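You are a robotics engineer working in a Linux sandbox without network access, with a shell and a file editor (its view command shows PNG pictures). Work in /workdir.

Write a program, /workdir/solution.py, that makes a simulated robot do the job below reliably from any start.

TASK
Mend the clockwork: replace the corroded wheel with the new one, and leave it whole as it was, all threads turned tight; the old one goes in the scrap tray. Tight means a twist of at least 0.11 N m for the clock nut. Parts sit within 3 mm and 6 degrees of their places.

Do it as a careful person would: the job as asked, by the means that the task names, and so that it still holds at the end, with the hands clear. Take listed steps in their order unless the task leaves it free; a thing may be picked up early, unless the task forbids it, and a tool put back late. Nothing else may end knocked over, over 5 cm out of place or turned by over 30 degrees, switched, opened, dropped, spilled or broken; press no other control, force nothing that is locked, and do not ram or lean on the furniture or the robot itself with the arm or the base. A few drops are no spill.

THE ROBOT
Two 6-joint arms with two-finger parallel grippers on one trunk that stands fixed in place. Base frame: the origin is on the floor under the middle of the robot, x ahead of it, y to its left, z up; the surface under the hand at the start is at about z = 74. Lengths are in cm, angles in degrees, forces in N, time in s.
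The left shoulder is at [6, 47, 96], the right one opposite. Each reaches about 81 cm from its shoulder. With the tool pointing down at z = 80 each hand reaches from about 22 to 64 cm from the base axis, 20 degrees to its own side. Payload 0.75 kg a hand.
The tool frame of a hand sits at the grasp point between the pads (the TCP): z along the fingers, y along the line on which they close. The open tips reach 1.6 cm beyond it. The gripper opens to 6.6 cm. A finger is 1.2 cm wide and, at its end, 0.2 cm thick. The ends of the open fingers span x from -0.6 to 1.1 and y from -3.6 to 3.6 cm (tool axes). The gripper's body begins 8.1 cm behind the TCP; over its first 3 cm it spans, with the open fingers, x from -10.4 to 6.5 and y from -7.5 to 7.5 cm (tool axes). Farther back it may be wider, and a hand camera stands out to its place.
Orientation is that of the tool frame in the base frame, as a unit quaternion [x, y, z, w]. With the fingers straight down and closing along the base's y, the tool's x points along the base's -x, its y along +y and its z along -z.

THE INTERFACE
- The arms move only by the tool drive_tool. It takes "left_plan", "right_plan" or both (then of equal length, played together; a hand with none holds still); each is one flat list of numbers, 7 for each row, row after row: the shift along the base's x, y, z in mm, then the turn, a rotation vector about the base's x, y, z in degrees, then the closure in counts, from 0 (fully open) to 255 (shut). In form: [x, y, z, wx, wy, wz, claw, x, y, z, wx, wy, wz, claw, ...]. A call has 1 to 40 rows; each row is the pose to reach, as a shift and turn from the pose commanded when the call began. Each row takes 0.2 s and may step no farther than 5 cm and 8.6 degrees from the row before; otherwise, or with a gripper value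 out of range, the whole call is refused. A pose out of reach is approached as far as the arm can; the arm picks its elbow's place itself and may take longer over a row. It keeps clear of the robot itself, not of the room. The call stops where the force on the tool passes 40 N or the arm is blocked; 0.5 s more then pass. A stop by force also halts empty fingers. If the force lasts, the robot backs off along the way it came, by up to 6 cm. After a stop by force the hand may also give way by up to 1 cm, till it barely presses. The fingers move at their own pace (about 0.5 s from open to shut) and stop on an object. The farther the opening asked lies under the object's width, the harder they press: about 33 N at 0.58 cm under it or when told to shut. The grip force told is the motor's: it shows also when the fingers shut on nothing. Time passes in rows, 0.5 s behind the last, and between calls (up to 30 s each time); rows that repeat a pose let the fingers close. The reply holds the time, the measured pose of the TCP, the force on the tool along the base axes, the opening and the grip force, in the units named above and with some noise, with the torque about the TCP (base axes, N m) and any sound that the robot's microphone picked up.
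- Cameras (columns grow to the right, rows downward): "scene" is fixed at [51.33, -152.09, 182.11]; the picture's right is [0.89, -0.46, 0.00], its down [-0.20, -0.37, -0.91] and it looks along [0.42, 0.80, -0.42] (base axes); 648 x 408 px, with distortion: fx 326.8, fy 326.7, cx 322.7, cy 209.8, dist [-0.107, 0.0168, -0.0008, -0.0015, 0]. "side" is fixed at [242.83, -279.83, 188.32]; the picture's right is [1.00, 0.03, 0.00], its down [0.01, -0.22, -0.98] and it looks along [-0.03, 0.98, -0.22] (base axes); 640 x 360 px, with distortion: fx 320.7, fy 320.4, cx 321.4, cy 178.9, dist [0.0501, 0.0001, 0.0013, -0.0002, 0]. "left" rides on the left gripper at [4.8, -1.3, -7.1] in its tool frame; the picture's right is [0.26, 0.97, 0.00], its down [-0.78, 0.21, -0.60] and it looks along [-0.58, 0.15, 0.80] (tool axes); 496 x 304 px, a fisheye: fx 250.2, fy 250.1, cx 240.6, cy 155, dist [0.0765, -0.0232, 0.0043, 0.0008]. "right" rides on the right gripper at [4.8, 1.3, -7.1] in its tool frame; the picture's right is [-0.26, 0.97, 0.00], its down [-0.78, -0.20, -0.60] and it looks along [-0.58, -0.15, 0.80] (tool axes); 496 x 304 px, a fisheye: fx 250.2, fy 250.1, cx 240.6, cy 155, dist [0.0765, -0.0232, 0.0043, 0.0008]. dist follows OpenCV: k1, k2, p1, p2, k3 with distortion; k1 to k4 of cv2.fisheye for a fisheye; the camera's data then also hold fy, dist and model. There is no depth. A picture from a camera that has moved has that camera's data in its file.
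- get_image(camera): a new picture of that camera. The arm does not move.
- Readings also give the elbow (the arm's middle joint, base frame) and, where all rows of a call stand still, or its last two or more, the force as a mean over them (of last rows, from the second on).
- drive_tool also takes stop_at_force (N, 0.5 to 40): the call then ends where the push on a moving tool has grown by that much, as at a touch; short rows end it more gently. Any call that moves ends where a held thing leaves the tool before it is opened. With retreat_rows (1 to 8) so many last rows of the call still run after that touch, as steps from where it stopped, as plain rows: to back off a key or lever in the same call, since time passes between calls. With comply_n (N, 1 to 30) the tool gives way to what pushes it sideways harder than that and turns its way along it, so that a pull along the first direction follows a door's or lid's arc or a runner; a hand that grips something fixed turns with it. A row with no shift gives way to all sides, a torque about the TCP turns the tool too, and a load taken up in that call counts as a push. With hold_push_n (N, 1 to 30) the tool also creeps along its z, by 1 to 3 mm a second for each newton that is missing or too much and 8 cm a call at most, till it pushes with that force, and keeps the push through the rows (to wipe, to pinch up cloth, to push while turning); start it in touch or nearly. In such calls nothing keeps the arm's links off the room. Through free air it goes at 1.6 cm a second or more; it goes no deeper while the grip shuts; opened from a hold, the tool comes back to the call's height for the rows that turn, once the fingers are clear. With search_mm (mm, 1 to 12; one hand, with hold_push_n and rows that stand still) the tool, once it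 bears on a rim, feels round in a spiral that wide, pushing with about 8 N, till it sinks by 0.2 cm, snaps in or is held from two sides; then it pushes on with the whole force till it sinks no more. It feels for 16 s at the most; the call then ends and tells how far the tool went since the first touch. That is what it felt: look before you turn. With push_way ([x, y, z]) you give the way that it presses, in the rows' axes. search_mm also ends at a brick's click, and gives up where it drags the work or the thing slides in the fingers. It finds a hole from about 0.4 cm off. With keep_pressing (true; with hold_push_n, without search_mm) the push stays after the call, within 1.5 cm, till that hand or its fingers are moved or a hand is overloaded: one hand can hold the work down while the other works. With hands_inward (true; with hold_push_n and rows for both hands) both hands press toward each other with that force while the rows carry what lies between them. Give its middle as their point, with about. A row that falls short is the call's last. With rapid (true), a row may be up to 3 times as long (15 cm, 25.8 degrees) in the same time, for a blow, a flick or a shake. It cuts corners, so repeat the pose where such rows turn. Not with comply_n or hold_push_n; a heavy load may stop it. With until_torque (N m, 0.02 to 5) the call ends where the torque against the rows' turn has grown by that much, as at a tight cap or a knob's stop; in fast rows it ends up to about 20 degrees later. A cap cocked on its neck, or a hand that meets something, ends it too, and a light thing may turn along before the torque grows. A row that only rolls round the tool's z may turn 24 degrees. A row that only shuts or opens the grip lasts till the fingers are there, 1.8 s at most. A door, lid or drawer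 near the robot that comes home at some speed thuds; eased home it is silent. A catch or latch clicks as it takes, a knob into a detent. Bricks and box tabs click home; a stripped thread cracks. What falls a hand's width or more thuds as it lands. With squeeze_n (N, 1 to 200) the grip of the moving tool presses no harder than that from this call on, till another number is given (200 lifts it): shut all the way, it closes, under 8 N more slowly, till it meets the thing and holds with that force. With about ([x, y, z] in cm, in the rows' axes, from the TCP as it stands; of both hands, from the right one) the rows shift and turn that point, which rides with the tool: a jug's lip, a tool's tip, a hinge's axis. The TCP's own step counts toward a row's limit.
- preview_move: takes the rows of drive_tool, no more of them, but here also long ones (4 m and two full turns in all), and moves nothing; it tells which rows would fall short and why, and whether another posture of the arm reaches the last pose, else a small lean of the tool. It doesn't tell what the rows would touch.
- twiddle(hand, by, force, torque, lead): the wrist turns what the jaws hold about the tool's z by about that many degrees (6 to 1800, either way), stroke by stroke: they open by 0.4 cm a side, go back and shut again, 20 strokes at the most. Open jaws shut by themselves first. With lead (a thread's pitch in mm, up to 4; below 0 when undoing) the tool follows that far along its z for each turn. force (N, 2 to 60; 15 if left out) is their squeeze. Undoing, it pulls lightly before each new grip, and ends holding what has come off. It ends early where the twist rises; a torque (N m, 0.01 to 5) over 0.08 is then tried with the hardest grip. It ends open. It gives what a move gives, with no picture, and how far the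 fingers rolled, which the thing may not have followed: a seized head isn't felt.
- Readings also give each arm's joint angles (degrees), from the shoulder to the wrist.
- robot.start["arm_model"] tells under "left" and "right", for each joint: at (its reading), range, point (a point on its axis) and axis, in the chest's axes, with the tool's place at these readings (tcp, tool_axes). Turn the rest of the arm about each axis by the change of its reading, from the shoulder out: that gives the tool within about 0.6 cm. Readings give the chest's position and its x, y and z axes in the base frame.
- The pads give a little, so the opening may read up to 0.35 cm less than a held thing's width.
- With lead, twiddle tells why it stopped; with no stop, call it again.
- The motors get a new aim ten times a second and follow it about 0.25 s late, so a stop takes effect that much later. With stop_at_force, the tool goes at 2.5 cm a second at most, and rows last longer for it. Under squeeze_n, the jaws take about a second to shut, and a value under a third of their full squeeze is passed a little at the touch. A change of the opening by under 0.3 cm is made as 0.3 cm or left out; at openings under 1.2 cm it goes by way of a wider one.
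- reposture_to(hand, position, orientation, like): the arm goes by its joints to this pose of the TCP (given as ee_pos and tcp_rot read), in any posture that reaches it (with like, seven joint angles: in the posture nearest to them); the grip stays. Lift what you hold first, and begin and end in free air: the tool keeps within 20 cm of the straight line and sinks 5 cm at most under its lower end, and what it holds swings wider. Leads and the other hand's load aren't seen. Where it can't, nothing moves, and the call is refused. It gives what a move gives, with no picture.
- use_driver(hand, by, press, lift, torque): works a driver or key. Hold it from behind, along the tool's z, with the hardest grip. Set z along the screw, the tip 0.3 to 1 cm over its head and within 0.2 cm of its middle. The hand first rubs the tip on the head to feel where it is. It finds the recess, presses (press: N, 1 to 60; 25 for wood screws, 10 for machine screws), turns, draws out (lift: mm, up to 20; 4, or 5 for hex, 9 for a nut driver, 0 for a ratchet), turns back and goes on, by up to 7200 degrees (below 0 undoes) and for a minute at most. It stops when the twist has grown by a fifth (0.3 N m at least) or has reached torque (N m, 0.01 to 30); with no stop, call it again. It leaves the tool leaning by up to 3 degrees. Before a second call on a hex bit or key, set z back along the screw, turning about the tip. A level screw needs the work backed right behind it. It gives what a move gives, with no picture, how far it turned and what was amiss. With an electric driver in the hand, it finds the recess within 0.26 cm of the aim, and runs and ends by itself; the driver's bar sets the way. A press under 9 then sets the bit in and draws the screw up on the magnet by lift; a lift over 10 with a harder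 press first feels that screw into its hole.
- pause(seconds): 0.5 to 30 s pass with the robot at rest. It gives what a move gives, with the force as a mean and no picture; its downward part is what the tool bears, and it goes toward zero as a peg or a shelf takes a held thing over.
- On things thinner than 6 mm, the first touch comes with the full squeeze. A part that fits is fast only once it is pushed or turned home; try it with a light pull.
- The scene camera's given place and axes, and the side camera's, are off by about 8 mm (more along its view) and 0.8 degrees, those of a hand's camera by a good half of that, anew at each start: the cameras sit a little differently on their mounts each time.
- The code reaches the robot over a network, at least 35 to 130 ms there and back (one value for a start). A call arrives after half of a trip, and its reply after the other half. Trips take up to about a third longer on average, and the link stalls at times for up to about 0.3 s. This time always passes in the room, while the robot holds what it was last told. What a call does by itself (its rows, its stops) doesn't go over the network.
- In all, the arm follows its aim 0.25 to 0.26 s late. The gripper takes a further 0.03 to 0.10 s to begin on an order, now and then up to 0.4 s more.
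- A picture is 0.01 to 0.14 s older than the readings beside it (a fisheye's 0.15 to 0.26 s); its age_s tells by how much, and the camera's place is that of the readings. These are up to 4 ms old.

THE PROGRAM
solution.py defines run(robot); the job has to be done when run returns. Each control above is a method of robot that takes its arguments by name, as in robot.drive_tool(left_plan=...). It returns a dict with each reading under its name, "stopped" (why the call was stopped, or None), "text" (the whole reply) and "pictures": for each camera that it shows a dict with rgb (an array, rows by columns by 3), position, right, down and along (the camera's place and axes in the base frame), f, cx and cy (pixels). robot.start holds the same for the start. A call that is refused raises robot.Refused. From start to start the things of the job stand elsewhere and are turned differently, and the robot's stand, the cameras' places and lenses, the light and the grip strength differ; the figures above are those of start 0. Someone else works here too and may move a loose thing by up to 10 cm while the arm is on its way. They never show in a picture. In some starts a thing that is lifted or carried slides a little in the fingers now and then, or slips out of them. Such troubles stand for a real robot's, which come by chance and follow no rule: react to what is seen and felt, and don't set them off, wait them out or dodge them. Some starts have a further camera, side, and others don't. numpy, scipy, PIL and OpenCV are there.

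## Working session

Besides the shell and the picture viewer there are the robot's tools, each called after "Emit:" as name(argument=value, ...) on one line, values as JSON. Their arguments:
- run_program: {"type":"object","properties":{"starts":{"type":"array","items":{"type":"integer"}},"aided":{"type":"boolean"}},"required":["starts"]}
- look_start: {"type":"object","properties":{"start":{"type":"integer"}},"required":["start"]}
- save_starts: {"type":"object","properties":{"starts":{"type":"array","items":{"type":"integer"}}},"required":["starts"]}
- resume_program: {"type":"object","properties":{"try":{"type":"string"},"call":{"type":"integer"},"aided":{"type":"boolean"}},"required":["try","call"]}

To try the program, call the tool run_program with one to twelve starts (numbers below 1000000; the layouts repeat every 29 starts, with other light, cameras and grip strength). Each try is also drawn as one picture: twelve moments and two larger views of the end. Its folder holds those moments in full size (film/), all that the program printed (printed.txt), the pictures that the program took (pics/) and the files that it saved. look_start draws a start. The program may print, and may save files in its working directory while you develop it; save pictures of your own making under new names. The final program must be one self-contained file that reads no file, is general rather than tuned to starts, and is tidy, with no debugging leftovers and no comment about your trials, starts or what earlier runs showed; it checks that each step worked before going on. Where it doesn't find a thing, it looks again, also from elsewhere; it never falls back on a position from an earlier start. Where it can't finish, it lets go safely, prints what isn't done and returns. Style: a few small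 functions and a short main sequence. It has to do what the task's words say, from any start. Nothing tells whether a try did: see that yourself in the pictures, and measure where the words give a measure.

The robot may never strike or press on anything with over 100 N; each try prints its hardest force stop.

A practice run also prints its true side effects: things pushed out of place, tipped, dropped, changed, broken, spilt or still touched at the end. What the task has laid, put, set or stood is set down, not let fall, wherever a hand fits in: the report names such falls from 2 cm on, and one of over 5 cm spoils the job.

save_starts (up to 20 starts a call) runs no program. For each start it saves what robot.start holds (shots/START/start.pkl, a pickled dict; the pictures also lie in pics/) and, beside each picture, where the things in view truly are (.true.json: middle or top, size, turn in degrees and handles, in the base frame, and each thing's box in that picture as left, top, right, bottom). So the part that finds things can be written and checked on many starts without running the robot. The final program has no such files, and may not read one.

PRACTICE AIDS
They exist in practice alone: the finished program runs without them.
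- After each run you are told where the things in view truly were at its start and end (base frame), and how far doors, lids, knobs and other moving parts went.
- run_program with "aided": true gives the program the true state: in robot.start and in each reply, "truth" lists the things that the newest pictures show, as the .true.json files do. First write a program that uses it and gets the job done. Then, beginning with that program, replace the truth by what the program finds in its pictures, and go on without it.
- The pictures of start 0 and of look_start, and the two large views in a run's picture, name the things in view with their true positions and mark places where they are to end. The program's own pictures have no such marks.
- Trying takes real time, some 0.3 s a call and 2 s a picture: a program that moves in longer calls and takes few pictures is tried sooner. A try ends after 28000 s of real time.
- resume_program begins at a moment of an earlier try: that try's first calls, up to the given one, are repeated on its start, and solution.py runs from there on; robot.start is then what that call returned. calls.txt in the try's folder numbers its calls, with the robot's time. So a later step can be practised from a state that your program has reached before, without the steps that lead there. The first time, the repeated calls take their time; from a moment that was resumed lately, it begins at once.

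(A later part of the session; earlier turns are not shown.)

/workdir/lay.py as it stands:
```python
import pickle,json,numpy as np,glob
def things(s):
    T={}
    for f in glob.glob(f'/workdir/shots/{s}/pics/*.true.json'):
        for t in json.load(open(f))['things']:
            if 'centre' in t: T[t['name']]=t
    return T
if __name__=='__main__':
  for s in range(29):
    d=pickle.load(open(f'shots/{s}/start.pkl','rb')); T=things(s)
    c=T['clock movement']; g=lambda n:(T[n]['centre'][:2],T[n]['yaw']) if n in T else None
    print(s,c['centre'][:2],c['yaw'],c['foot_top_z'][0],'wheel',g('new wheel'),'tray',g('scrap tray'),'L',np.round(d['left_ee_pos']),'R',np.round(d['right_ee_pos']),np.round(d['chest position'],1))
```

View /workdir/v/m1.png

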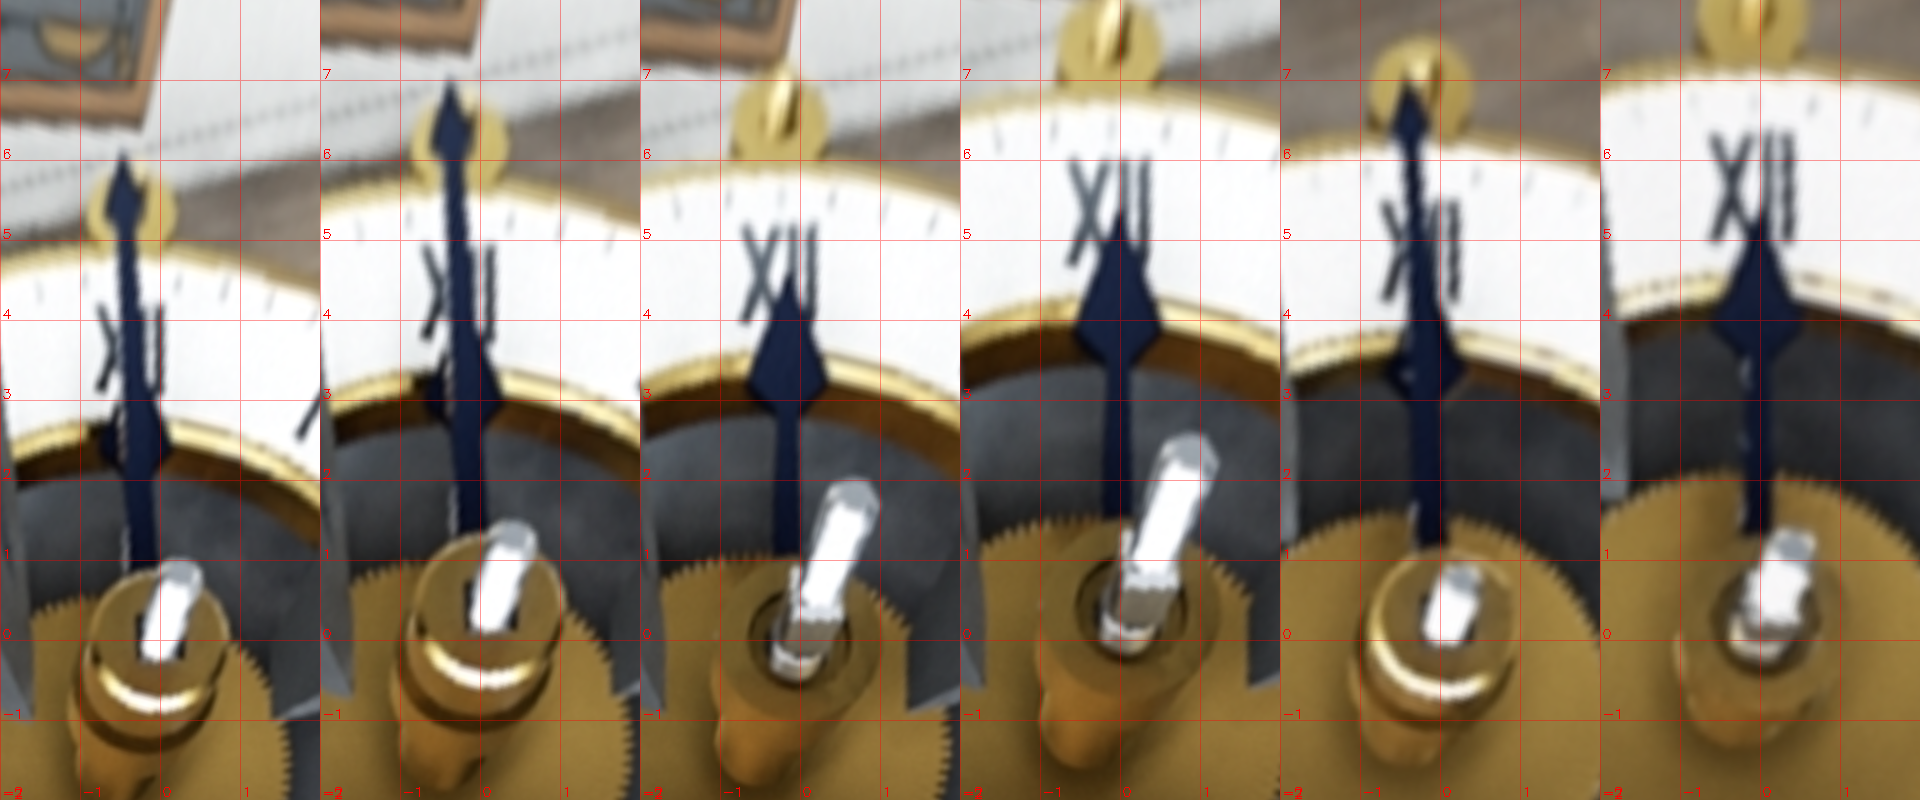

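```bash
cd /workdir; ls; wc -l *.py; cat arm.py
```

```text
__pycache__
an1.py
an2.py
an3.py
arm.py
ba1.pkl
ba1.py
ba2.py
ba3.pkl
ba3.py
ba4.pkl
ba4.py
ba5.py
g1.py
g2.py
g3.py
lay.py
lib0.py
mont.py
pics
runs
shots
sm.py
solution.py
st1.py
start0
state.pkl
state_dial.pkl
state_dialgrip.pkl
state_dialheld.pkl
state_hands.pkl
state_hour.pkl
state_hw.pkl
state_loose.pkl
state_loose2.pkl
state_minu.pkl
state_nut.pkl
state_oldheld.pkl
state_overold.pkl
summ.py
tab.py
v
vis.py
ym.py
zm.py
   21 an1.py
    9 an2.py
   14 an3.py
  176 arm.py
   44 ba1.py
   28 ba2.py
   60 ba3.py
   47 ba4.py
   17 ba5.py
   19 g1.py
   15 g2.py
   13 g3.py
   12 lay.py
   38 lib0.py
   14 mont.py
    6 sm.py
   23 solution.py
   21 st1.py
   11 summ.py
   18 tab.py
  128 vis.py
    9 ym.py
    9 zm.py
  752 total
import numpy as np, pickle
from vis import *
import ba3, ba4
from ba2 import mount
np.set_printoptions(suppress=True,linewidth=170,precision=2)
FP=dict(g=.004,sw=1,ga=.604,xa=-.324,za=1.598,ka=.365,xb=.604,zb=1.6,xd=.659,yd=.183,kdx=.195,kdy=.445)
BAND=np.array([.31,.8,.41,.2,.2,.35]); GRID=np.mgrid[-1:1:15j,-1:1:15j,-1:1:15j].reshape(3,-1).T
REAL=[0,1,3,4,5,6]
def shift(x=0,y=0,z=0): return T_of(np.eye(3),[x,y,z])
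def turn(ax,a): return T_of(Rot.from_euler(ax,a,degrees=True),[0,0,0])
DOWN=turn('y',180)
N=[0]
class Arm:
    def __init__(s,robot,side):
        s.r=robot; s.side=side; s.m=robot.start['arm_model'][side] if 'arm_model' in robot.start else None
        s.rep=robot.start; s.off=np.zeros(6); s.K=mount(side); s.slack=np.zeros(6); s.claw=0; s.verbose=False; s.aim=Rot.from_quat([0,1,0,0]); s.heard=''
    def get(s,k): return s.rep[f'{s.side}_{k}']
    def q(s): return np.array(s.get('joint angles'),float)[REAL]
    def fk(s,q): return fk(s.m,np.insert(q,2,0))
    def read(s): return readT(s.rep,s.side)
    def pose(s): q=s.q(); return s.fk(q+s.off)@inv(s.fk(q))@s.read()
    def jac(s,q,P=np.eye(4)):
        T=s.fk(q)@P; return np.array([twist(T,s.fk(q+d)@P) for d in np.eye(6)*.01]).T/.01
    def ik(s,T,q,n=12):
        for _ in range(n):
            J=s.jac(q); e=twist(s.fk(q),T); W=np.array([1,1,1,.2,.2,.2])
            dq=np.linalg.lstsq(np.vstack([J*W[:,None],.003*np.eye(6)]),np.r_[e*W,np.zeros(6)],rcond=None)[0]
            q=q+dq/max(1,abs(dq).max()/15)
            if abs(dq).max()<.005: break
        return q
    def call(s,fn,**kw):
        s.rep=getattr(s.r,fn)(**kw)
        x=[l for l in s.rep['text'].split('\n') if not l.startswith(('left_','right_','chest','head','clock','truth')) and 'joints allow' not in l and 'stops so far' not in l]
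        if x: print('   >>',fn,' | '.join(x)[:600])
        return s.rep
    def rows(s,tw,**kw):
        s.call('drive_tool',**{s.side+'_plan':[float(v) for t in tw for v in (*(10*t[:3]),*t[3:],s.claw)]},**kw)
        s.aim=Rot.from_rotvec(tw[-1][3:],degrees=True)*s.aim
        if s.rep['stopped'] or (s.aim*Rot.from_quat(s.get('tcp_rot')).inv()).magnitude()>.08: s.aim=Rot.from_quat(s.get('tcp_rot')); print('   rebase')
        s.heard+=str(s.rep.get('heard',''))
        return s.rep
    def rel(s,tw,step=3.,hold=1,**kw):
        tw=np.array(tw,float); n=max(1,int(np.ceil(max(np.linalg.norm(tw[:3])/step,np.linalg.norm(tw[3:])/7))))
        q0=s.q(); s.rows([tw*min(1,k/n) for k in range(1,n+1+hold)],**kw)
        d=s.q()-q0; s.slack=np.where(abs(d)>.25,np.sign(d)*BAND,s.slack)
        return s.rep
    def jog(s,dq,step=3.,hold=1,**kw):
        q0=s.ik(s.read(),s.q(),3); lead=np.where(abs(dq)>1e-3,np.sign(dq)*BAND,s.slack)
        A=s.fk(q0+s.slack); tw=twist(s.fk(q0),s.fk(q0+dq)); n=max(1,int(np.ceil(max(np.linalg.norm(tw[:3])/step,np.linalg.norm(tw[3:])/6))))
        s.rows([twist(A,s.fk(q0+lead+dq*min(1,k/n))) for k in range(1,n+1+hold)],**kw)
        got=s.ik(s.read(),s.q(),3)-q0
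        if s.verbose: print('   dq',dq,'got',got,'rev',(lead-s.slack))
        s.slack=np.clip(lead+dq-got,-BAND,BAND); s.slack=np.where(abs(got)>.08,np.sign(got)*BAND,s.slack)
        return s.rep
    def goto(s,T,**kw):
        return s.rel(twist(s.pose(),T),**kw)
    def nudge(s,e,P=np.eye(4),zw=.4,**kw):
        q0=s.q(); J=s.jac(q0+s.slack); G=np.linalg.inv(J)[:,:3]; J=s.jac(q0+s.off,P); W=np.array([1,1,zw,.02,.02,.01]); best=e[:3]
        for spread in (1.,.25,.06):
            D=best+spread*GRID; X=s.slack+D@G.T; X=X-np.clip(X,-BAND,BAND)
            best=D[((((X@J.T-e)*W)**2).sum(1)+.002*((D-e[:3])**2).sum(1)).argmin()]
        s.rows([np.r_[best,0,0,0]],**kw); got=s.q()-q0
        X=s.slack+G@best
        if s.verbose: print('    e',e[:3],'d',best,'pred',X-np.clip(X,-BAND,BAND),'got',got)
        s.slack=np.where(abs(got)>.05,np.sign(got)*BAND,np.clip(X,-BAND,BAND))
    def servo(s,T,P=np.eye(4),tol=.05,n=12,ztol=.15,atol=1.8):
        log=[]
        for i in range(n+1):
            e=twist(s.pose()@P,T@P); log.append(f'{10*np.hypot(*e[:2]):.1f}/{10*e[2]:.0f}/{abs(e[3:]).max():.1f}')
            if i==n or np.hypot(*e[:2])<tol and abs(e[2])<ztol and abs(e[3:]).max()<atol: break
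            q=s.q()+s.off
            if np.linalg.norm(e[:3])>1.5 or abs(e[3:]).max()>atol:
                dq=s.ik(s.fk(q)@inv(s.pose())@T,q)-q
                s.jog(np.where(abs(dq)>[.05,.15,.15,.3,.1,.4],dq,0))
            else: s.nudge(e,P)
        print('  servo',' '.join(log))
        return e
    def grip(s,width,hold=2,**kw):
        s.claw=int(np.clip(round(np.interp(width,[0,1,1.9,3.5,5,6.6],[255,220,180,120,60,0])),0,255))
        return s.rows([np.zeros(6)]*hold,**kw)
    def snap(s,tag=''):
        rep=s.r.get_image(camera=s.side); pic=rep['pictures'][s.side]
        pickle.dump(dict(pic=pic,cam=s.side,tag=tag,read={k:v for k,v in s.rep.items() if k not in('pictures','text')},truth=rep.get('truth'),K=s.K,pose=s.pose()),open(f'snap_{N[0]:03d}.pkl','wb')); N[0]+=1
        s.truth={t['name']:t for t in rep.get('truth',[]) if 'centre' in t}
        return pic
    def calibrate_mount(s):
        ims=[]
        for w in (6.6,3.5,1.5):
            s.grip(w,4); ims.append((s.snap('fingers'),s.get('gripper_width')))
        s.K=fit_mount(s.side,ims)
    def see_clock(s,C,M,span=0,Rs=((8,6,4),(4,3,2,2))):
        pic=s.snap('clock'); cam=s.pose()@s.K; T=inv(cam)@C; mask=ba4.fmask(pic,s.side,s.K,s.get('gripper_width'))
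        if span: T=coarse(pic,T,M[:200:3],span,.3)
        for R in Rs: T,ok,res=fit(pic,T,M[ba4.vis(T,M)],R,mask=mask,prior=(3,3,3,.1,.1,.1))
        print('clock fit',ok.sum(),np.median(abs(res)).round(2),twist(C,cam@T))
        return cam@T,T
def fit_mount(h,ims):
    T=ba3.fcoarse(ims[0][0],inv(mount(h)),ba3.fmodel(FP,ims[0][1],h)); E=inv(mount(h))@inv(T); x=np.r_[E[:3,3],0,0,0]
    Ms=[ba3.fmodel(FP,w,h) for _,w in ims]
    for R in (12,10,7,5,3,2,2):
        obs=[edges(pic,inv(mount(h)@dT(x)),M,R)[:3] for (pic,w),M in zip(ims,Ms)]
        f=lambda x:np.concatenate([((project(pic,ap(inv(mount(h)@dT(x)),M[ok,:3]))-q[ok])*n[ok]).sum(1) for (pic,w),M,(q,n,ok) in zip(ims,Ms,obs)]+[.2*x/[.3,.3,.3,.006,.006,.006]])
        r=least_squares(f,x,loss='cauchy',f_scale=max(.3,R/8)); x=r.x
    print('mount',x*[1,1,1,57,57,57],np.median(abs(r.fun)).round(2),(abs(r.fun)<.5).mean().round(2))
    return mount(h)@dT(x)
def calibrate(a,C,M):
    c=C[:3,3]; sh=np.array([6,47*(1 if a.side=='left' else -1),0]); az=np.degrees(np.arctan2(*(c-sh)[1::-1])); obs=[]
    B=shift(*c)@turn('z',az)
    for du,dv,z,yaw,lean in [(-10,0,26,0,5),(-18,0,18,0,5),(-12,10,22,-35,0),(-3,0,20,-70,0),(-3,0,20,70,0),(-3,0,20,0,0)]:
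        a.goto(B@shift(du,dv,z)@turn('z',yaw)@turn('y',-lean)@DOWN,hold=2)
        Cs,T=a.see_clock(C,M,span=3 if not obs else 0); obs.append((a.q(),a.read(),T))
        def f(x):
            Cx=shift(*x[6:8],74)@turn('z',x[8])
            return np.r_[np.concatenate([twist(a.fk(q+x[:6])@inv(a.fk(q))@R,Cx@inv(a.K@T))/[.05,.05,.05,.15,.15,.15] for q,R,T in obs]),x[:6]/2]
        r=least_squares(f,np.r_[a.off,C[:2,3],np.degrees(np.arctan2(C[1,0],C[0,0]))],loss='soft_l1'); x=r.x
        a.off=x[:6]; C=shift(*x[6:8],74)@turn('z',x[8])
    print('offsets',x,np.sqrt((r.fun**2).mean()))
    return C,az
def show(a,t=''):
    print(t,'pos',a.pose()[:3,3],'F',a.get('ft_force'),'T',a.get('wrist_torque'),'w',a.get('gripper_width'),a.get('grip_force'),'q6',a.q()[5],a.rep['stopped'],'t',a.rep['clock'])
def tr(a,*names):
    for n in names:
        t=a.truth.get(n)
        print('    ',n,t and (t['centre'],t['yaw'],t['tilt'],t['foot_top_z']))
def resume(robot,f='/workdir/state.pkl'):
    h,C,az,off,K,m,slack,aim=load(f); a=Arm(robot,h); a.off,a.K,a.m,a.slack,a.aim=off,K,m,slack,aim
    a.claw=255 if a.get('grip_force')>3 else int(np.interp(-a.get('gripper_width'),[-6.6,-5,-3.5,-1.9,-1,0],[0,60,120,180,220,255]))
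    return a,C,az
def roll(a,deg,rise=0,rate=20,**kw):
    z=a.aim.as_matrix()[:,2]; n=int(np.ceil(abs(deg)/rate))
    return a.rows([np.r_[0,0,rise*min(1,k/n),-z*deg*min(1,k/n)] for k in range(1,n+2)],**kw)

def save(a,C,az,name):
    a.rows([np.zeros(6)]); pickle.dump((a.side,C,az,a.off,a.K,a.m,a.slack,a.aim),open(f'/workdir/state_{name}.pkl','wb')); print('SAVED',name,'at',a.rep['clock'])
def yaw_of(T): return np.degrees(np.arctan2(T[1,0],T[0,0]))
def upright(p,yaw): return shift(*p)@turn('z',yaw)@DOWN
def tool_yaw(a): return yaw_of(a.pose()@DOWN)
def lift(a,h,step=.8,**kw):
    z0=a.pose()[2,3]; a.rel([0,0,h,0,0,0],step=step,**kw); show(a,f'lift {a.pose()[2,3]-z0:.2f}')
def put(a,p,yaw,tip,name,opening=3.6):
    """tip: height of the fingertips above the part's foot"""
    a.goto(upright([*p,a.pose()[2,3]],yaw)); a.servo(upright([*p,74+tip+1.6+1.5],yaw),tol=.3,ztol=.3); a.snap('over table '+name); tr(a,name)
    T=upright([*p,74+tip+1.6+.5],yaw); a.servo(T,tol=.3,ztol=.15)
    for k in range(8):
        z=a.pose()[2,3]; a.rows([np.array([0,0,-.25,0,0,0])]); show(a,f'down {a.pose()[2,3]-z:.2f}')
        if a.pose()[2,3]<74+tip+1.6-.15 or a.get('ft_force')[2]>7: break
    a.snap('down '+name); tr(a,name)
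    a.grip(opening,3); show(a,'open'); lift(a,5); a.snap('parked '+name); tr(a,name)
    a.goto(upright([*p,94],yaw))
def bare_model(dial=True):
    M=ba4.model(ba4.P0); M=M[M[:,2]<13]
    return M if dial else M[M[:,2]<8]

def wrap(x): return (x+180)%360-180
def pol(r,d,z): return [r*np.cos(np.radians(d)),r*np.sin(np.radians(d)),z]
def step(a,dp=(0,0,0),dr=(0,0,0),**kw):
    """slack-compensated relative move, base axes"""
    q=a.q()+a.off; T=a.fk(q); T2=T_of(Rot.from_rotvec(dr,degrees=True).as_matrix()@T[:3,:3],T[:3,3]+dp)
    dq=a.ik(T2,q)-q; P=a.pose(); a.jog(np.where(abs(dq)>.04,dq,0),**kw); return twist(P,a.pose())

def descend(a,T,dz=.2,fmax=7,n=25,quiet=False):
    """go down to T in small steps, holding the line; stop on force"""
    log=[]
    for k in range(n):
        e=twist(a.pose(),T)
        if e[2]>-.03: break
        e[2]=max(e[2],-dz); a.nudge(e); e=twist(a.pose(),T); F=a.get('ft_force'); log.append(f'{-10*e[2]:.1f}({10*e[0]:.1f},{10*e[1]:.1f})F{F[2]:.0f}')
        if F[2]>fmax: break
    print('  descend',' '.join(log)); return -e[2]
def rise(a,h,dz=.4):
    T=shift(0,0,h)@a.pose(); log=[]
    for k in range(20):
        e=twist(a.pose(),T)
        if e[2]<.1: break
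        e[2]=min(e[2],dz); a.nudge(e); e=twist(a.pose(),T); F=a.get('ft_force'); log.append(f'{-10*e[2]:.1f}({10*e[0]:.1f},{10*e[1]:.1f})F{F[2]:.0f}')
    print('  rise',' '.join(log))
```

```bash
cd /workdir; cat vis.py; cat solution.py; python3 lay.py
```

```text
import numpy as np, cv2, pickle, glob
from scipy.spatial.transform import Rotation as Rot
def project(pic,P):
    P=np.asarray(P,float)
    r=np.hypot(P[...,0],P[...,1])+1e-12; th=np.arctan2(r,P[...,2]); k=pic['dist']; t2=th*th
    s=th*(1+t2*(k[0]+t2*(k[1]+t2*(k[2]+t2*k[3]))))/r
    return np.stack([pic['cx']+pic['f']*s*P[...,0],pic['cy']+pic['fy']*s*P[...,1]],-1)
def rays(pic,uv):
    uv=np.asarray(uv,float)
    x=(uv[...,0]-pic['cx'])/pic['f']; y=(uv[...,1]-pic['cy'])/pic['fy']; d=np.hypot(x,y)+1e-12; th=d.copy(); k=pic['dist']
    for i in range(12):
        t2=th*th; th=d/(1+t2*(k[0]+t2*(k[1]+t2*(k[2]+t2*k[3]))))
    return np.stack([np.sin(th)*x/d,np.sin(th)*y/d,np.cos(th)],-1)
def T_of(R,p):
    T=np.eye(4); T[:3,:3]=R.as_matrix() if isinstance(R,Rot) else R; T[:3,3]=p; return T
def camT(pic):
    return T_of(Rot.from_matrix(np.array([pic['right'],pic['down'],pic['along']]).T),pic['position'])
def ap(T,P): return np.asarray(P,float)@T[:3,:3].T+T[:3,3]
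inv=np.linalg.inv
def dT(x): return T_of(Rot.from_rotvec(x[3:]),x[:3])
def ortho(pic,T,z,half=12,ppc=30,c=(0,0)):
    """T: object->cam"""
    g=(np.arange(2*half*ppc)+.5)/ppc-half
    X,Y=np.meshgrid(g+c[0],-g+c[1])
    uv=project(pic,ap(T,np.stack([X,Y,0*X+z],-1))).astype(np.float32)
    return cv2.remap(pic['rgb'],uv[...,0],uv[...,1],cv2.INTER_CUBIC)
def load(f): return pickle.load(open(f,'rb'))
from scipy.ndimage import gaussian_filter1d
from scipy.optimize import least_squares
WHITE=np.array([0,0,1.]); BRASS=np.array([1.,0,-1]); LIGHT=np.ones(3)/3
def circle(c,r,w,n=60,a0=0,a1=360):
    a=np.radians(np.linspace(a0,a1,n,endpoint=False)); u=np.stack([np.cos(a),np.sin(a),0*a],1)
    return np.hstack([np.array(c)+r*u,np.stack([-u[:,1],u[:,0],0*a],1),np.tile(w,(n,1))])
def line(p,q,w,n=20):
    p,q=np.array(p,float),np.array(q,float); t=(np.arange(n)[:,None]+.5)/n
    return np.hstack([p+t*(q-p),np.tile((q-p)/np.linalg.norm(q-p),(n,1)),np.tile(w,(n,1))])
def normals(pic,T,M):
    uv=project(pic,ap(T,M[:,:3])); t=project(pic,ap(T,M[:,:3]+.01*M[:,3:6]))-uv
    t/=np.linalg.norm(t,axis=1,keepdims=True)+1e-12
    return uv,np.stack([-t[:,1],t[:,0]],1)   # outward for ccw seen from above
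def sample(img,uv):
    uv=uv.astype(np.float32)
    return cv2.remap(img,uv[...,0],uv[...,1],cv2.INTER_CUBIC,borderMode=cv2.BORDER_REPLICATE)
def edges(pic,T,M,R,mask=None,minc=5):
    img=pic['rgb'].astype(np.float32)
    uv,n=normals(pic,T,M)
    s=np.arange(-R-2,R+2.01,.5); tt=np.stack([n[:,1],-n[:,0]],1)
    pts=uv[:,None]+s[None,:,None]*n[:,None]
    prof=sum(sample(img,pts+k*tt[:,None]) for k in(-1,0,1))/3
    g=-gaussian_filter1d(np.einsum('ijk,ik->ij',prof,M[:,6:9]),1.2,axis=1,order=1)*2
    pk=(g[:,1:-1]>=g[:,:-2])&(g[:,1:-1]>g[:,2:])&(abs(s[1:-1])<=R)
    k=np.argmax(np.where(pk,g[:,1:-1]*np.exp(-.5*(s[1:-1]/R)**2),0),1)+1; i=np.arange(len(M))
    a,b,c=g[i,k-1],g[i,k],g[i,k+1]
    off=s[k]+.25*(a-c)/np.minimum(a-2*b+c,-1e-6)
    H,W=img.shape[:2]
    ok=pk[i,k-1]&(b>minc)&(uv[:,0]>3)&(uv[:,0]<W-4)&(uv[:,1]>3)&(uv[:,1]<H-4)
    if mask is not None:
        q=np.clip(uv.round().astype(int),0,[W-1,H-1]); ok&=~mask[q[:,1],q[:,0]]
    return uv+off[:,None]*n,n,ok,b
def draw(pic,T,M,ok=None,sc=3,im=None,col=(0,0,255)):
    if im is None: im=cv2.resize(pic['rgb'][...,::-1],None,fx=sc,fy=sc,interpolation=cv2.INTER_CUBIC)
    uv=project(pic,ap(T,M[:,:3]))
    for k,p in enumerate(uv):
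        if abs(p).max()<2000: cv2.circle(im,tuple(int(x) for x in ((p+.5)*sc-.5)*16),18,col if ok is None or ok[k] else (255,255,0),-1,cv2.LINE_AA,4)
    return im
def coarse(pic,T,M,span=2.0,step=.1):
    img=cv2.GaussianBlur(pic['rgb'].astype(np.float32),(0,0),1.0)
    best=(-1,None); g=np.arange(-span,span+.01,step)
    for dx in g:
        for dy in g:
            T2=T@dT(np.array([dx,dy,0,0,0,0])); uv,n=normals(pic,T2,M)
            v=((sample(img,(uv-1.5*n)[None])-sample(img,(uv+1.5*n)[None]))[0]*M[:,6:9]).sum(1)
            sc=np.clip(v,-40,40).sum()
            if sc>best[0]: best=(sc,T2)
    return best[1]
def fit(pic,T,M,Rs=(6,4,3,2,2),mask=None,prior=(1,1,1,.05,.05,.05)):
    T0=T
    x=np.zeros(6)
    for R in Rs:
        q,n,ok,b=edges(pic,T0@dT(x),M,R,mask)
        f=lambda x:np.r_[((project(pic,ap(T0@dT(x),M[ok,:3]))-q[ok])*n[ok]).sum(1),.5*x/prior]
        r=least_squares(f,x,loss='cauchy',f_scale=max(.3,R/6)); x=r.x
    res=r.fun[:-6]
    return T0@dT(x),ok,res
def plane_view(pic,T,o,ex,ey,xr,yr,ppc,grid=True):
    xs=np.arange(xr[0],xr[1],1/ppc); ys=np.arange(yr[1],yr[0],-1/ppc)
    X,Y=np.meshgrid(xs,ys)
    P=np.array(o)+X[...,None]*np.array(ex)+Y[...,None]*np.array(ey)
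    uv=project(pic,ap(T,P)).astype(np.float32)
    im=cv2.remap(pic['rgb'],uv[...,0],uv[...,1],cv2.INTER_CUBIC)[...,::-1].copy()
    if grid:
        ov=im.copy()
        for x in np.arange(np.ceil(xr[0]),xr[1]):
            u=int(round((x-xr[0])*ppc)); cv2.line(ov,(u,0),(u,len(ys)),(0,0,255)); cv2.putText(im,f'{x:g}',(u+2,len(ys)-4),0,.45,(0,0,255));cv2.putText(ov,f'{x:g}',(u+2,len(ys)-4),0,.45,(0,0,255))
        for y in np.arange(np.ceil(yr[0]),yr[1]):
            v=int(round((yr[1]-y)*ppc)); cv2.line(ov,(0,v),(len(xs),v),(0,0,255)); cv2.putText(im,f'{y:g}',(2,v-2),0,.45,(0,0,255)); cv2.putText(ov,f'{y:g}',(2,v-2),0,.45,(0,0,255))
        im=cv2.addWeighted(im,.6,ov,.4,0)
    return im
def side_view(pic,T,c,xr,zr,ppc):
    cam=inv(T)[:3,3]; d=np.array([c[0],c[1],0])-cam; d[2]=0; d/=np.linalg.norm(d)
    return plane_view(pic,T,(c[0],c[1],0),(d[1],-d[0],0),(0,0,1),xr,zr,ppc)
def jacobian(model,angles):
    T=np.eye(4); cols=[]
    for at,p,a,q in zip(model['at'],model['point'],model['axis'],angles):
        if not any(a): continue
        cols.append((ap(T,p),T[:3,:3]@a))
        R=Rot.from_rotvec(np.array(a)*(q-at),degrees=True); T=T@T_of(R,p-R.apply(p))
    tcp=ap(T,model['tcp'])
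    return np.array([np.r_[np.radians(np.cross(a,tcp-p)),a] for p,a in cols]).T
def plot(series,out,W=900,H=260):
    ims=[]
    for name,xs,ys in series:
        im=np.full((H,W,3),255,np.uint8); xs=np.array(xs,float); ys=np.atleast_2d(ys)
        x0,x1,y0,y1=xs.min(),xs.max(),ys.min(),ys.max()
        for k,y in enumerate(ys):
            pts=np.stack([20+(xs-x0)/(x1-x0+1e-9)*(W-40),H-15-(y-y0)/(y1-y0+1e-9)*(H-40)],1).astype(np.int32)
            c=[(255,0,0),(0,0,255),(0,150,0),(0,0,0)][k%4]; cv2.polylines(im,[pts],False,c,1,cv2.LINE_AA)
            for p in pts: cv2.circle(im,tuple(map(int,p)),2,c,-1)
        cv2.putText(im,f'{name} y {y0:.2f}..{y1:.2f} x {x0:.2f}..{x1:.2f}',(5,14),0,.5,(0,0,0)); ims.append(im)
    from mont import mont
    mont(ims,out,2,1,['']*len(ims))
def fk(model,angles):
    T=np.eye(4)
    for at,p,a,q in zip(model['at'],model['point'],model['axis'],angles):
        R=Rot.from_rotvec(np.array(a)*(q-at),degrees=True); T=T@T_of(R,p-R.apply(p))
    return T_of(np.eye(3),[0,0,96])@T@T_of(Rot.from_matrix(np.array(model['tool_axes']).T),model['tcp'])
def readT(r,h): return T_of(Rot.from_quat(r[h+'_tcp_rot']),r[h+'_ee_pos'])
def twist(A,B): return np.r_[B[:3,3]-A[:3,3],Rot.from_matrix(B[:3,:3]@A[:3,:3].T).as_rotvec(degrees=True)]
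import sys,time; sys.path.insert(0,'/workdir')
from arm import *
def run(robot):
    a,C,az=resume(robot,'/workdir/state_dialheld.pkl'); t0=time.time()
    y=tool_yaw(a); d=a.pose()[:2,3]-C[:2,3]
    lift(a,8,1.5); a.snap('dial held')
    put(a,np.array([35,-34])+d,y,0.1,'dial ring',4.6); save(a,C,az,'dial')
    M=bare_model(False); y=az
    a.grip(3.2)
    a.goto(upright(ap(C,[0,0,20]),y)); a.servo(upright(ap(C,[0,0,17.5]),y),tol=.3,ztol=.3); C,_=a.see_clock(C,M)
    a.servo(upright(ap(C,[0,0,11.0]),y),tol=.08,ztol=.08); a.grip(0,3); show(a,'grip'); a.snap('hw gripped'); tr(a,'hour wheel')
    rise(a,6.8,.8); a.snap('hw lifted'); tr(a,'hour wheel'); lift(a,3,1.5)
    put(a,(35,-34),y,1.9,'hour wheel'); save(a,C,az,'hw')
    y=yaw_of(C)+45; y=min((y,y+180),key=lambda y:abs(wrap(y-az))); P=np.array([-2.94,-2.94,0])
    a.grip(3.4)
    a.goto(upright(ap(C,P+[0,0,20]),y)); a.servo(upright(ap(C,P+[0,0,17.5]),y),tol=.3,ztol=.3); C,_=a.see_clock(C,M)
    a.servo(upright(ap(C,P+[0,0,13]),y),tol=.15,ztol=.3); C,_=a.see_clock(C,M)
    a.servo(upright(ap(C,P+[0,0,9.1]),y),tol=.05,ztol=.08); a.snap('old pre'); a.grip(0,3); show(a,'grip'); a.snap('old gripped'); tr(a,'corroded wheel')
    T=a.pose(); rise(a,2.5); a.snap('old lifted'); tr(a,'corroded wheel','clock movement'); save(a,C,az,'oldheld')
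    for dx,dy in ((0,0),(.1,0),(0,.1),(-.2,0)):
        T2=T@shift(dx,dy,0); print('offset',dx,dy); a.servo(shift(0,0,2.3)@T2,tol=.04,ztol=.2); a.snap('old over'); tr(a,'corroded wheel')
        r=descend(a,T2); a.snap('old in'); tr(a,'corroded wheel','clock movement'); rise(a,2.5-r,.6)
    print('real',time.time()-t0)
0 [46.3, -5.0] -74.0 74.0 wheel ([53.9, 20.1], 165.0) tray ([52.0, -36.0], -90.0) L [ 35.   7. 103.] R [ 31. -17. 108.] [ 0. -0. 96.]
1 [41.0, -3.7] -95.0 74.0 wheel ([52.5, 14.0], 88.0) tray None L [ 33.  13. 103.] R [ 26. -13. 109.] [-0.  0. 96.]
2 [45.8, 8.0] -143.0 74.0 wheel ([55.8, 36.3], -13.0) tray ([52.0, -36.0], -90.0) L [ 32.  15. 105.] R [ 33. -13. 103.] [-0.  0. 96.]
3 [43.0, -9.1] -108.0 74.0 wheel ([37.1, 14.3], -37.0) tray ([52.0, -36.0], -90.0) L [ 35.   5. 103.] R [ 32. -27. 110.] [ 0. -0. 96.]
4 [44.1, 7.9] -95.0 74.0 wheel ([50.2, -10.3], 84.0) tray None L [ 33.  14. 103.] R [ 33. -13. 103.] [-0.  0. 96.]
5 [45.3, 9.9] -44.0 74.0 wheel ([46.8, 34.1], -75.0) tray ([52.0, -36.0], -90.0) L [ 26.  13. 107.] R [ 34.  -9. 103.] [ 0.  0. 96.]
6 [42.8, -8.0] -109.0 74.0 wheel ([37.0, 13.7], 179.0) tray ([47.0, -36.0], -90.0) L [ 35.   4. 103.] R [ 30. -19. 109.] [-0.  0. 96.]
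7 [46.9, 8.3] -56.0 74.0 wheel ([42.0, 32.9], -167.0) tray ([52.0, -36.0], -90.0) L [ 36.  21. 103.] R [ 34. -10. 103.] [ 0.  0. 96.]
8 [44.3, -8.8] -47.0 74.0 wheel ([52.7, 19.6], 127.0) tray None L [ 34.  10. 103.] R [ 28. -22. 115.] [-0. -0. 96.]
9 [46.7, -8.8] -146.0 74.0 wheel ([42.6, 15.5], -60.0) tray ([52.0, -36.0], -90.0) L [ 29.   4. 109.] R [ 30. -18. 108.] [-0.  0. 96.]
10 [41.8, -4.5] -121.0 74.0 wheel ([42.1, 30.4], 42.0) tray ([47.0, -46.0], -90.0) L [ 28.   8. 107.] R [ 32. -15. 103.] [ 0.  0. 96.]
11 [41.2, -10.9] -55.0 74.0 wheel ([43.0, 11.4], -27.0) tray ([47.0, -51.0], -90.0) L [ 29.   4. 107.] R [ 38. -34. 111.] [ 0.  0. 96.]
12 [47.6, 6.0] -98.0 74.0 wheel ([55.8, 41.3], 128.0) tray ([57.0, -31.0], -90.0) L [ 35.  24. 103.] R [ 33. -12. 103.] [-0. -0. 96.]
13 [47.4, -9.7] -112.0 74.0 wheel ([56.4, 26.0], -9.0) tray None L [ 34.   9. 103.] R [ 29. -20. 112.] [-0. -0. 96.]
14 [41.1, -1.9] -89.0 74.0 wheel ([50.9, 19.9], -102.0) tray ([43.7, -24.1], -33.0) L [ 27.  10. 107.] R [ 32. -14. 103.] [-0. -0. 96.]
15 [38.9, 0.6] -96.0 74.0 wheel ([56.7, 13.2], 162.0) tray None L [ 32.  14. 103.] R [ 32. -16. 103.] [ 0. -0. 96.]
16 [43.6, -2.8] -71.0 74.0 wheel ([52.4, 20.5], 108.0) tray ([52.0, -36.0], -90.0) L [ 28.   9. 108.] R [ 30. -19. 110.] [-0. -0. 96.]
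17 [46.5, 9.6] -116.0 74.0 wheel ([35.8, 32.6], 149.0) tray ([52.0, -36.0], -90.0) L [ 31.  17. 108.] R [ 34. -10. 103.] [ 0. -0. 96.]
18 [42.7, -14.1] -65.0 74.0 wheel ([39.9, 6.8], 134.0) tray ([47.0, -41.0], -90.0) L [ 35.   3. 103.] R [ 31. -28. 112.] [-0. -0. 96.]
19 [40.5, -9.2] -86.0 74.0 wheel ([40.4, 31.4], 178.0) tray None L [ 35.   5. 103.] R [ 31. -18. 108.] [-0. -0. 96.]
20 [44.7, -12.4] -36.0 74.0 wheel ([44.1, 19.8], 92.0) tray ([52.0, -46.0], -90.0) L [ 35.   3. 103.] R [ 33. -26. 109.] [ 0.  0. 96.]
21 [40.4, 3.3] -62.0 74.0 wheel ([43.2, 30.7], 128.0) tray None L [ 33.  12. 103.] R [ 31. -16. 109.] [-0.  0. 96.]
22 [48.0, 6.4] -76.0 74.0 wheel ([46.8, 33.2], 125.0) tray ([59.6, -16.9], 174.0) L [ 36.  21. 103.] R [ 34. -11. 103.] [ 0. -0. 96.]
23 [48.2, 9.3] -85.0 74.0 wheel ([54.4, 33.5], -20.0) tray ([52.0, -36.0], -90.0) L [ 30.  18. 109.] R [ 33. -11. 103.] [ 0.  0. 96.]
24 [39.0, 0.0] -89.0 74.0 wheel ([38.6, 21.3], 87.0) tray ([42.0, -36.0], -90.0) L [ 27.  11. 108.] R [ 32. -15. 103.] [ 0.  0. 96.]
25 [39.0, -6.3] -82.0 74.0 wheel ([40.3, 12.5], -164.0) tray ([47.0, -46.0], -90.0) L [ 34.   8. 103.] R [ 31. -28. 112.] [ 0. -0. 96.]
26 [47.0, -5.9] -106.0 74.0 wheel ([53.4, 34.7], -32.0) tray ([57.0, -31.0], -90.0) L [ 28.   8. 107.] R [ 36. -21. 106.] [-0.  0. 96.]
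27 [40.6, -10.4] -110.0 74.0 wheel ([34.0, 12.7], -108.0) tray None L [ 28.   6. 105.] R [ 33. -25. 110.] [ 0.  0. 96.]
28 [42.4, 6.5] -110.0 74.0 wheel ([53.5, 33.5], -44.0) tray None L [ 37.  20. 103.] R [ 28.  -8. 107.] [-0. -0. 96.]
```

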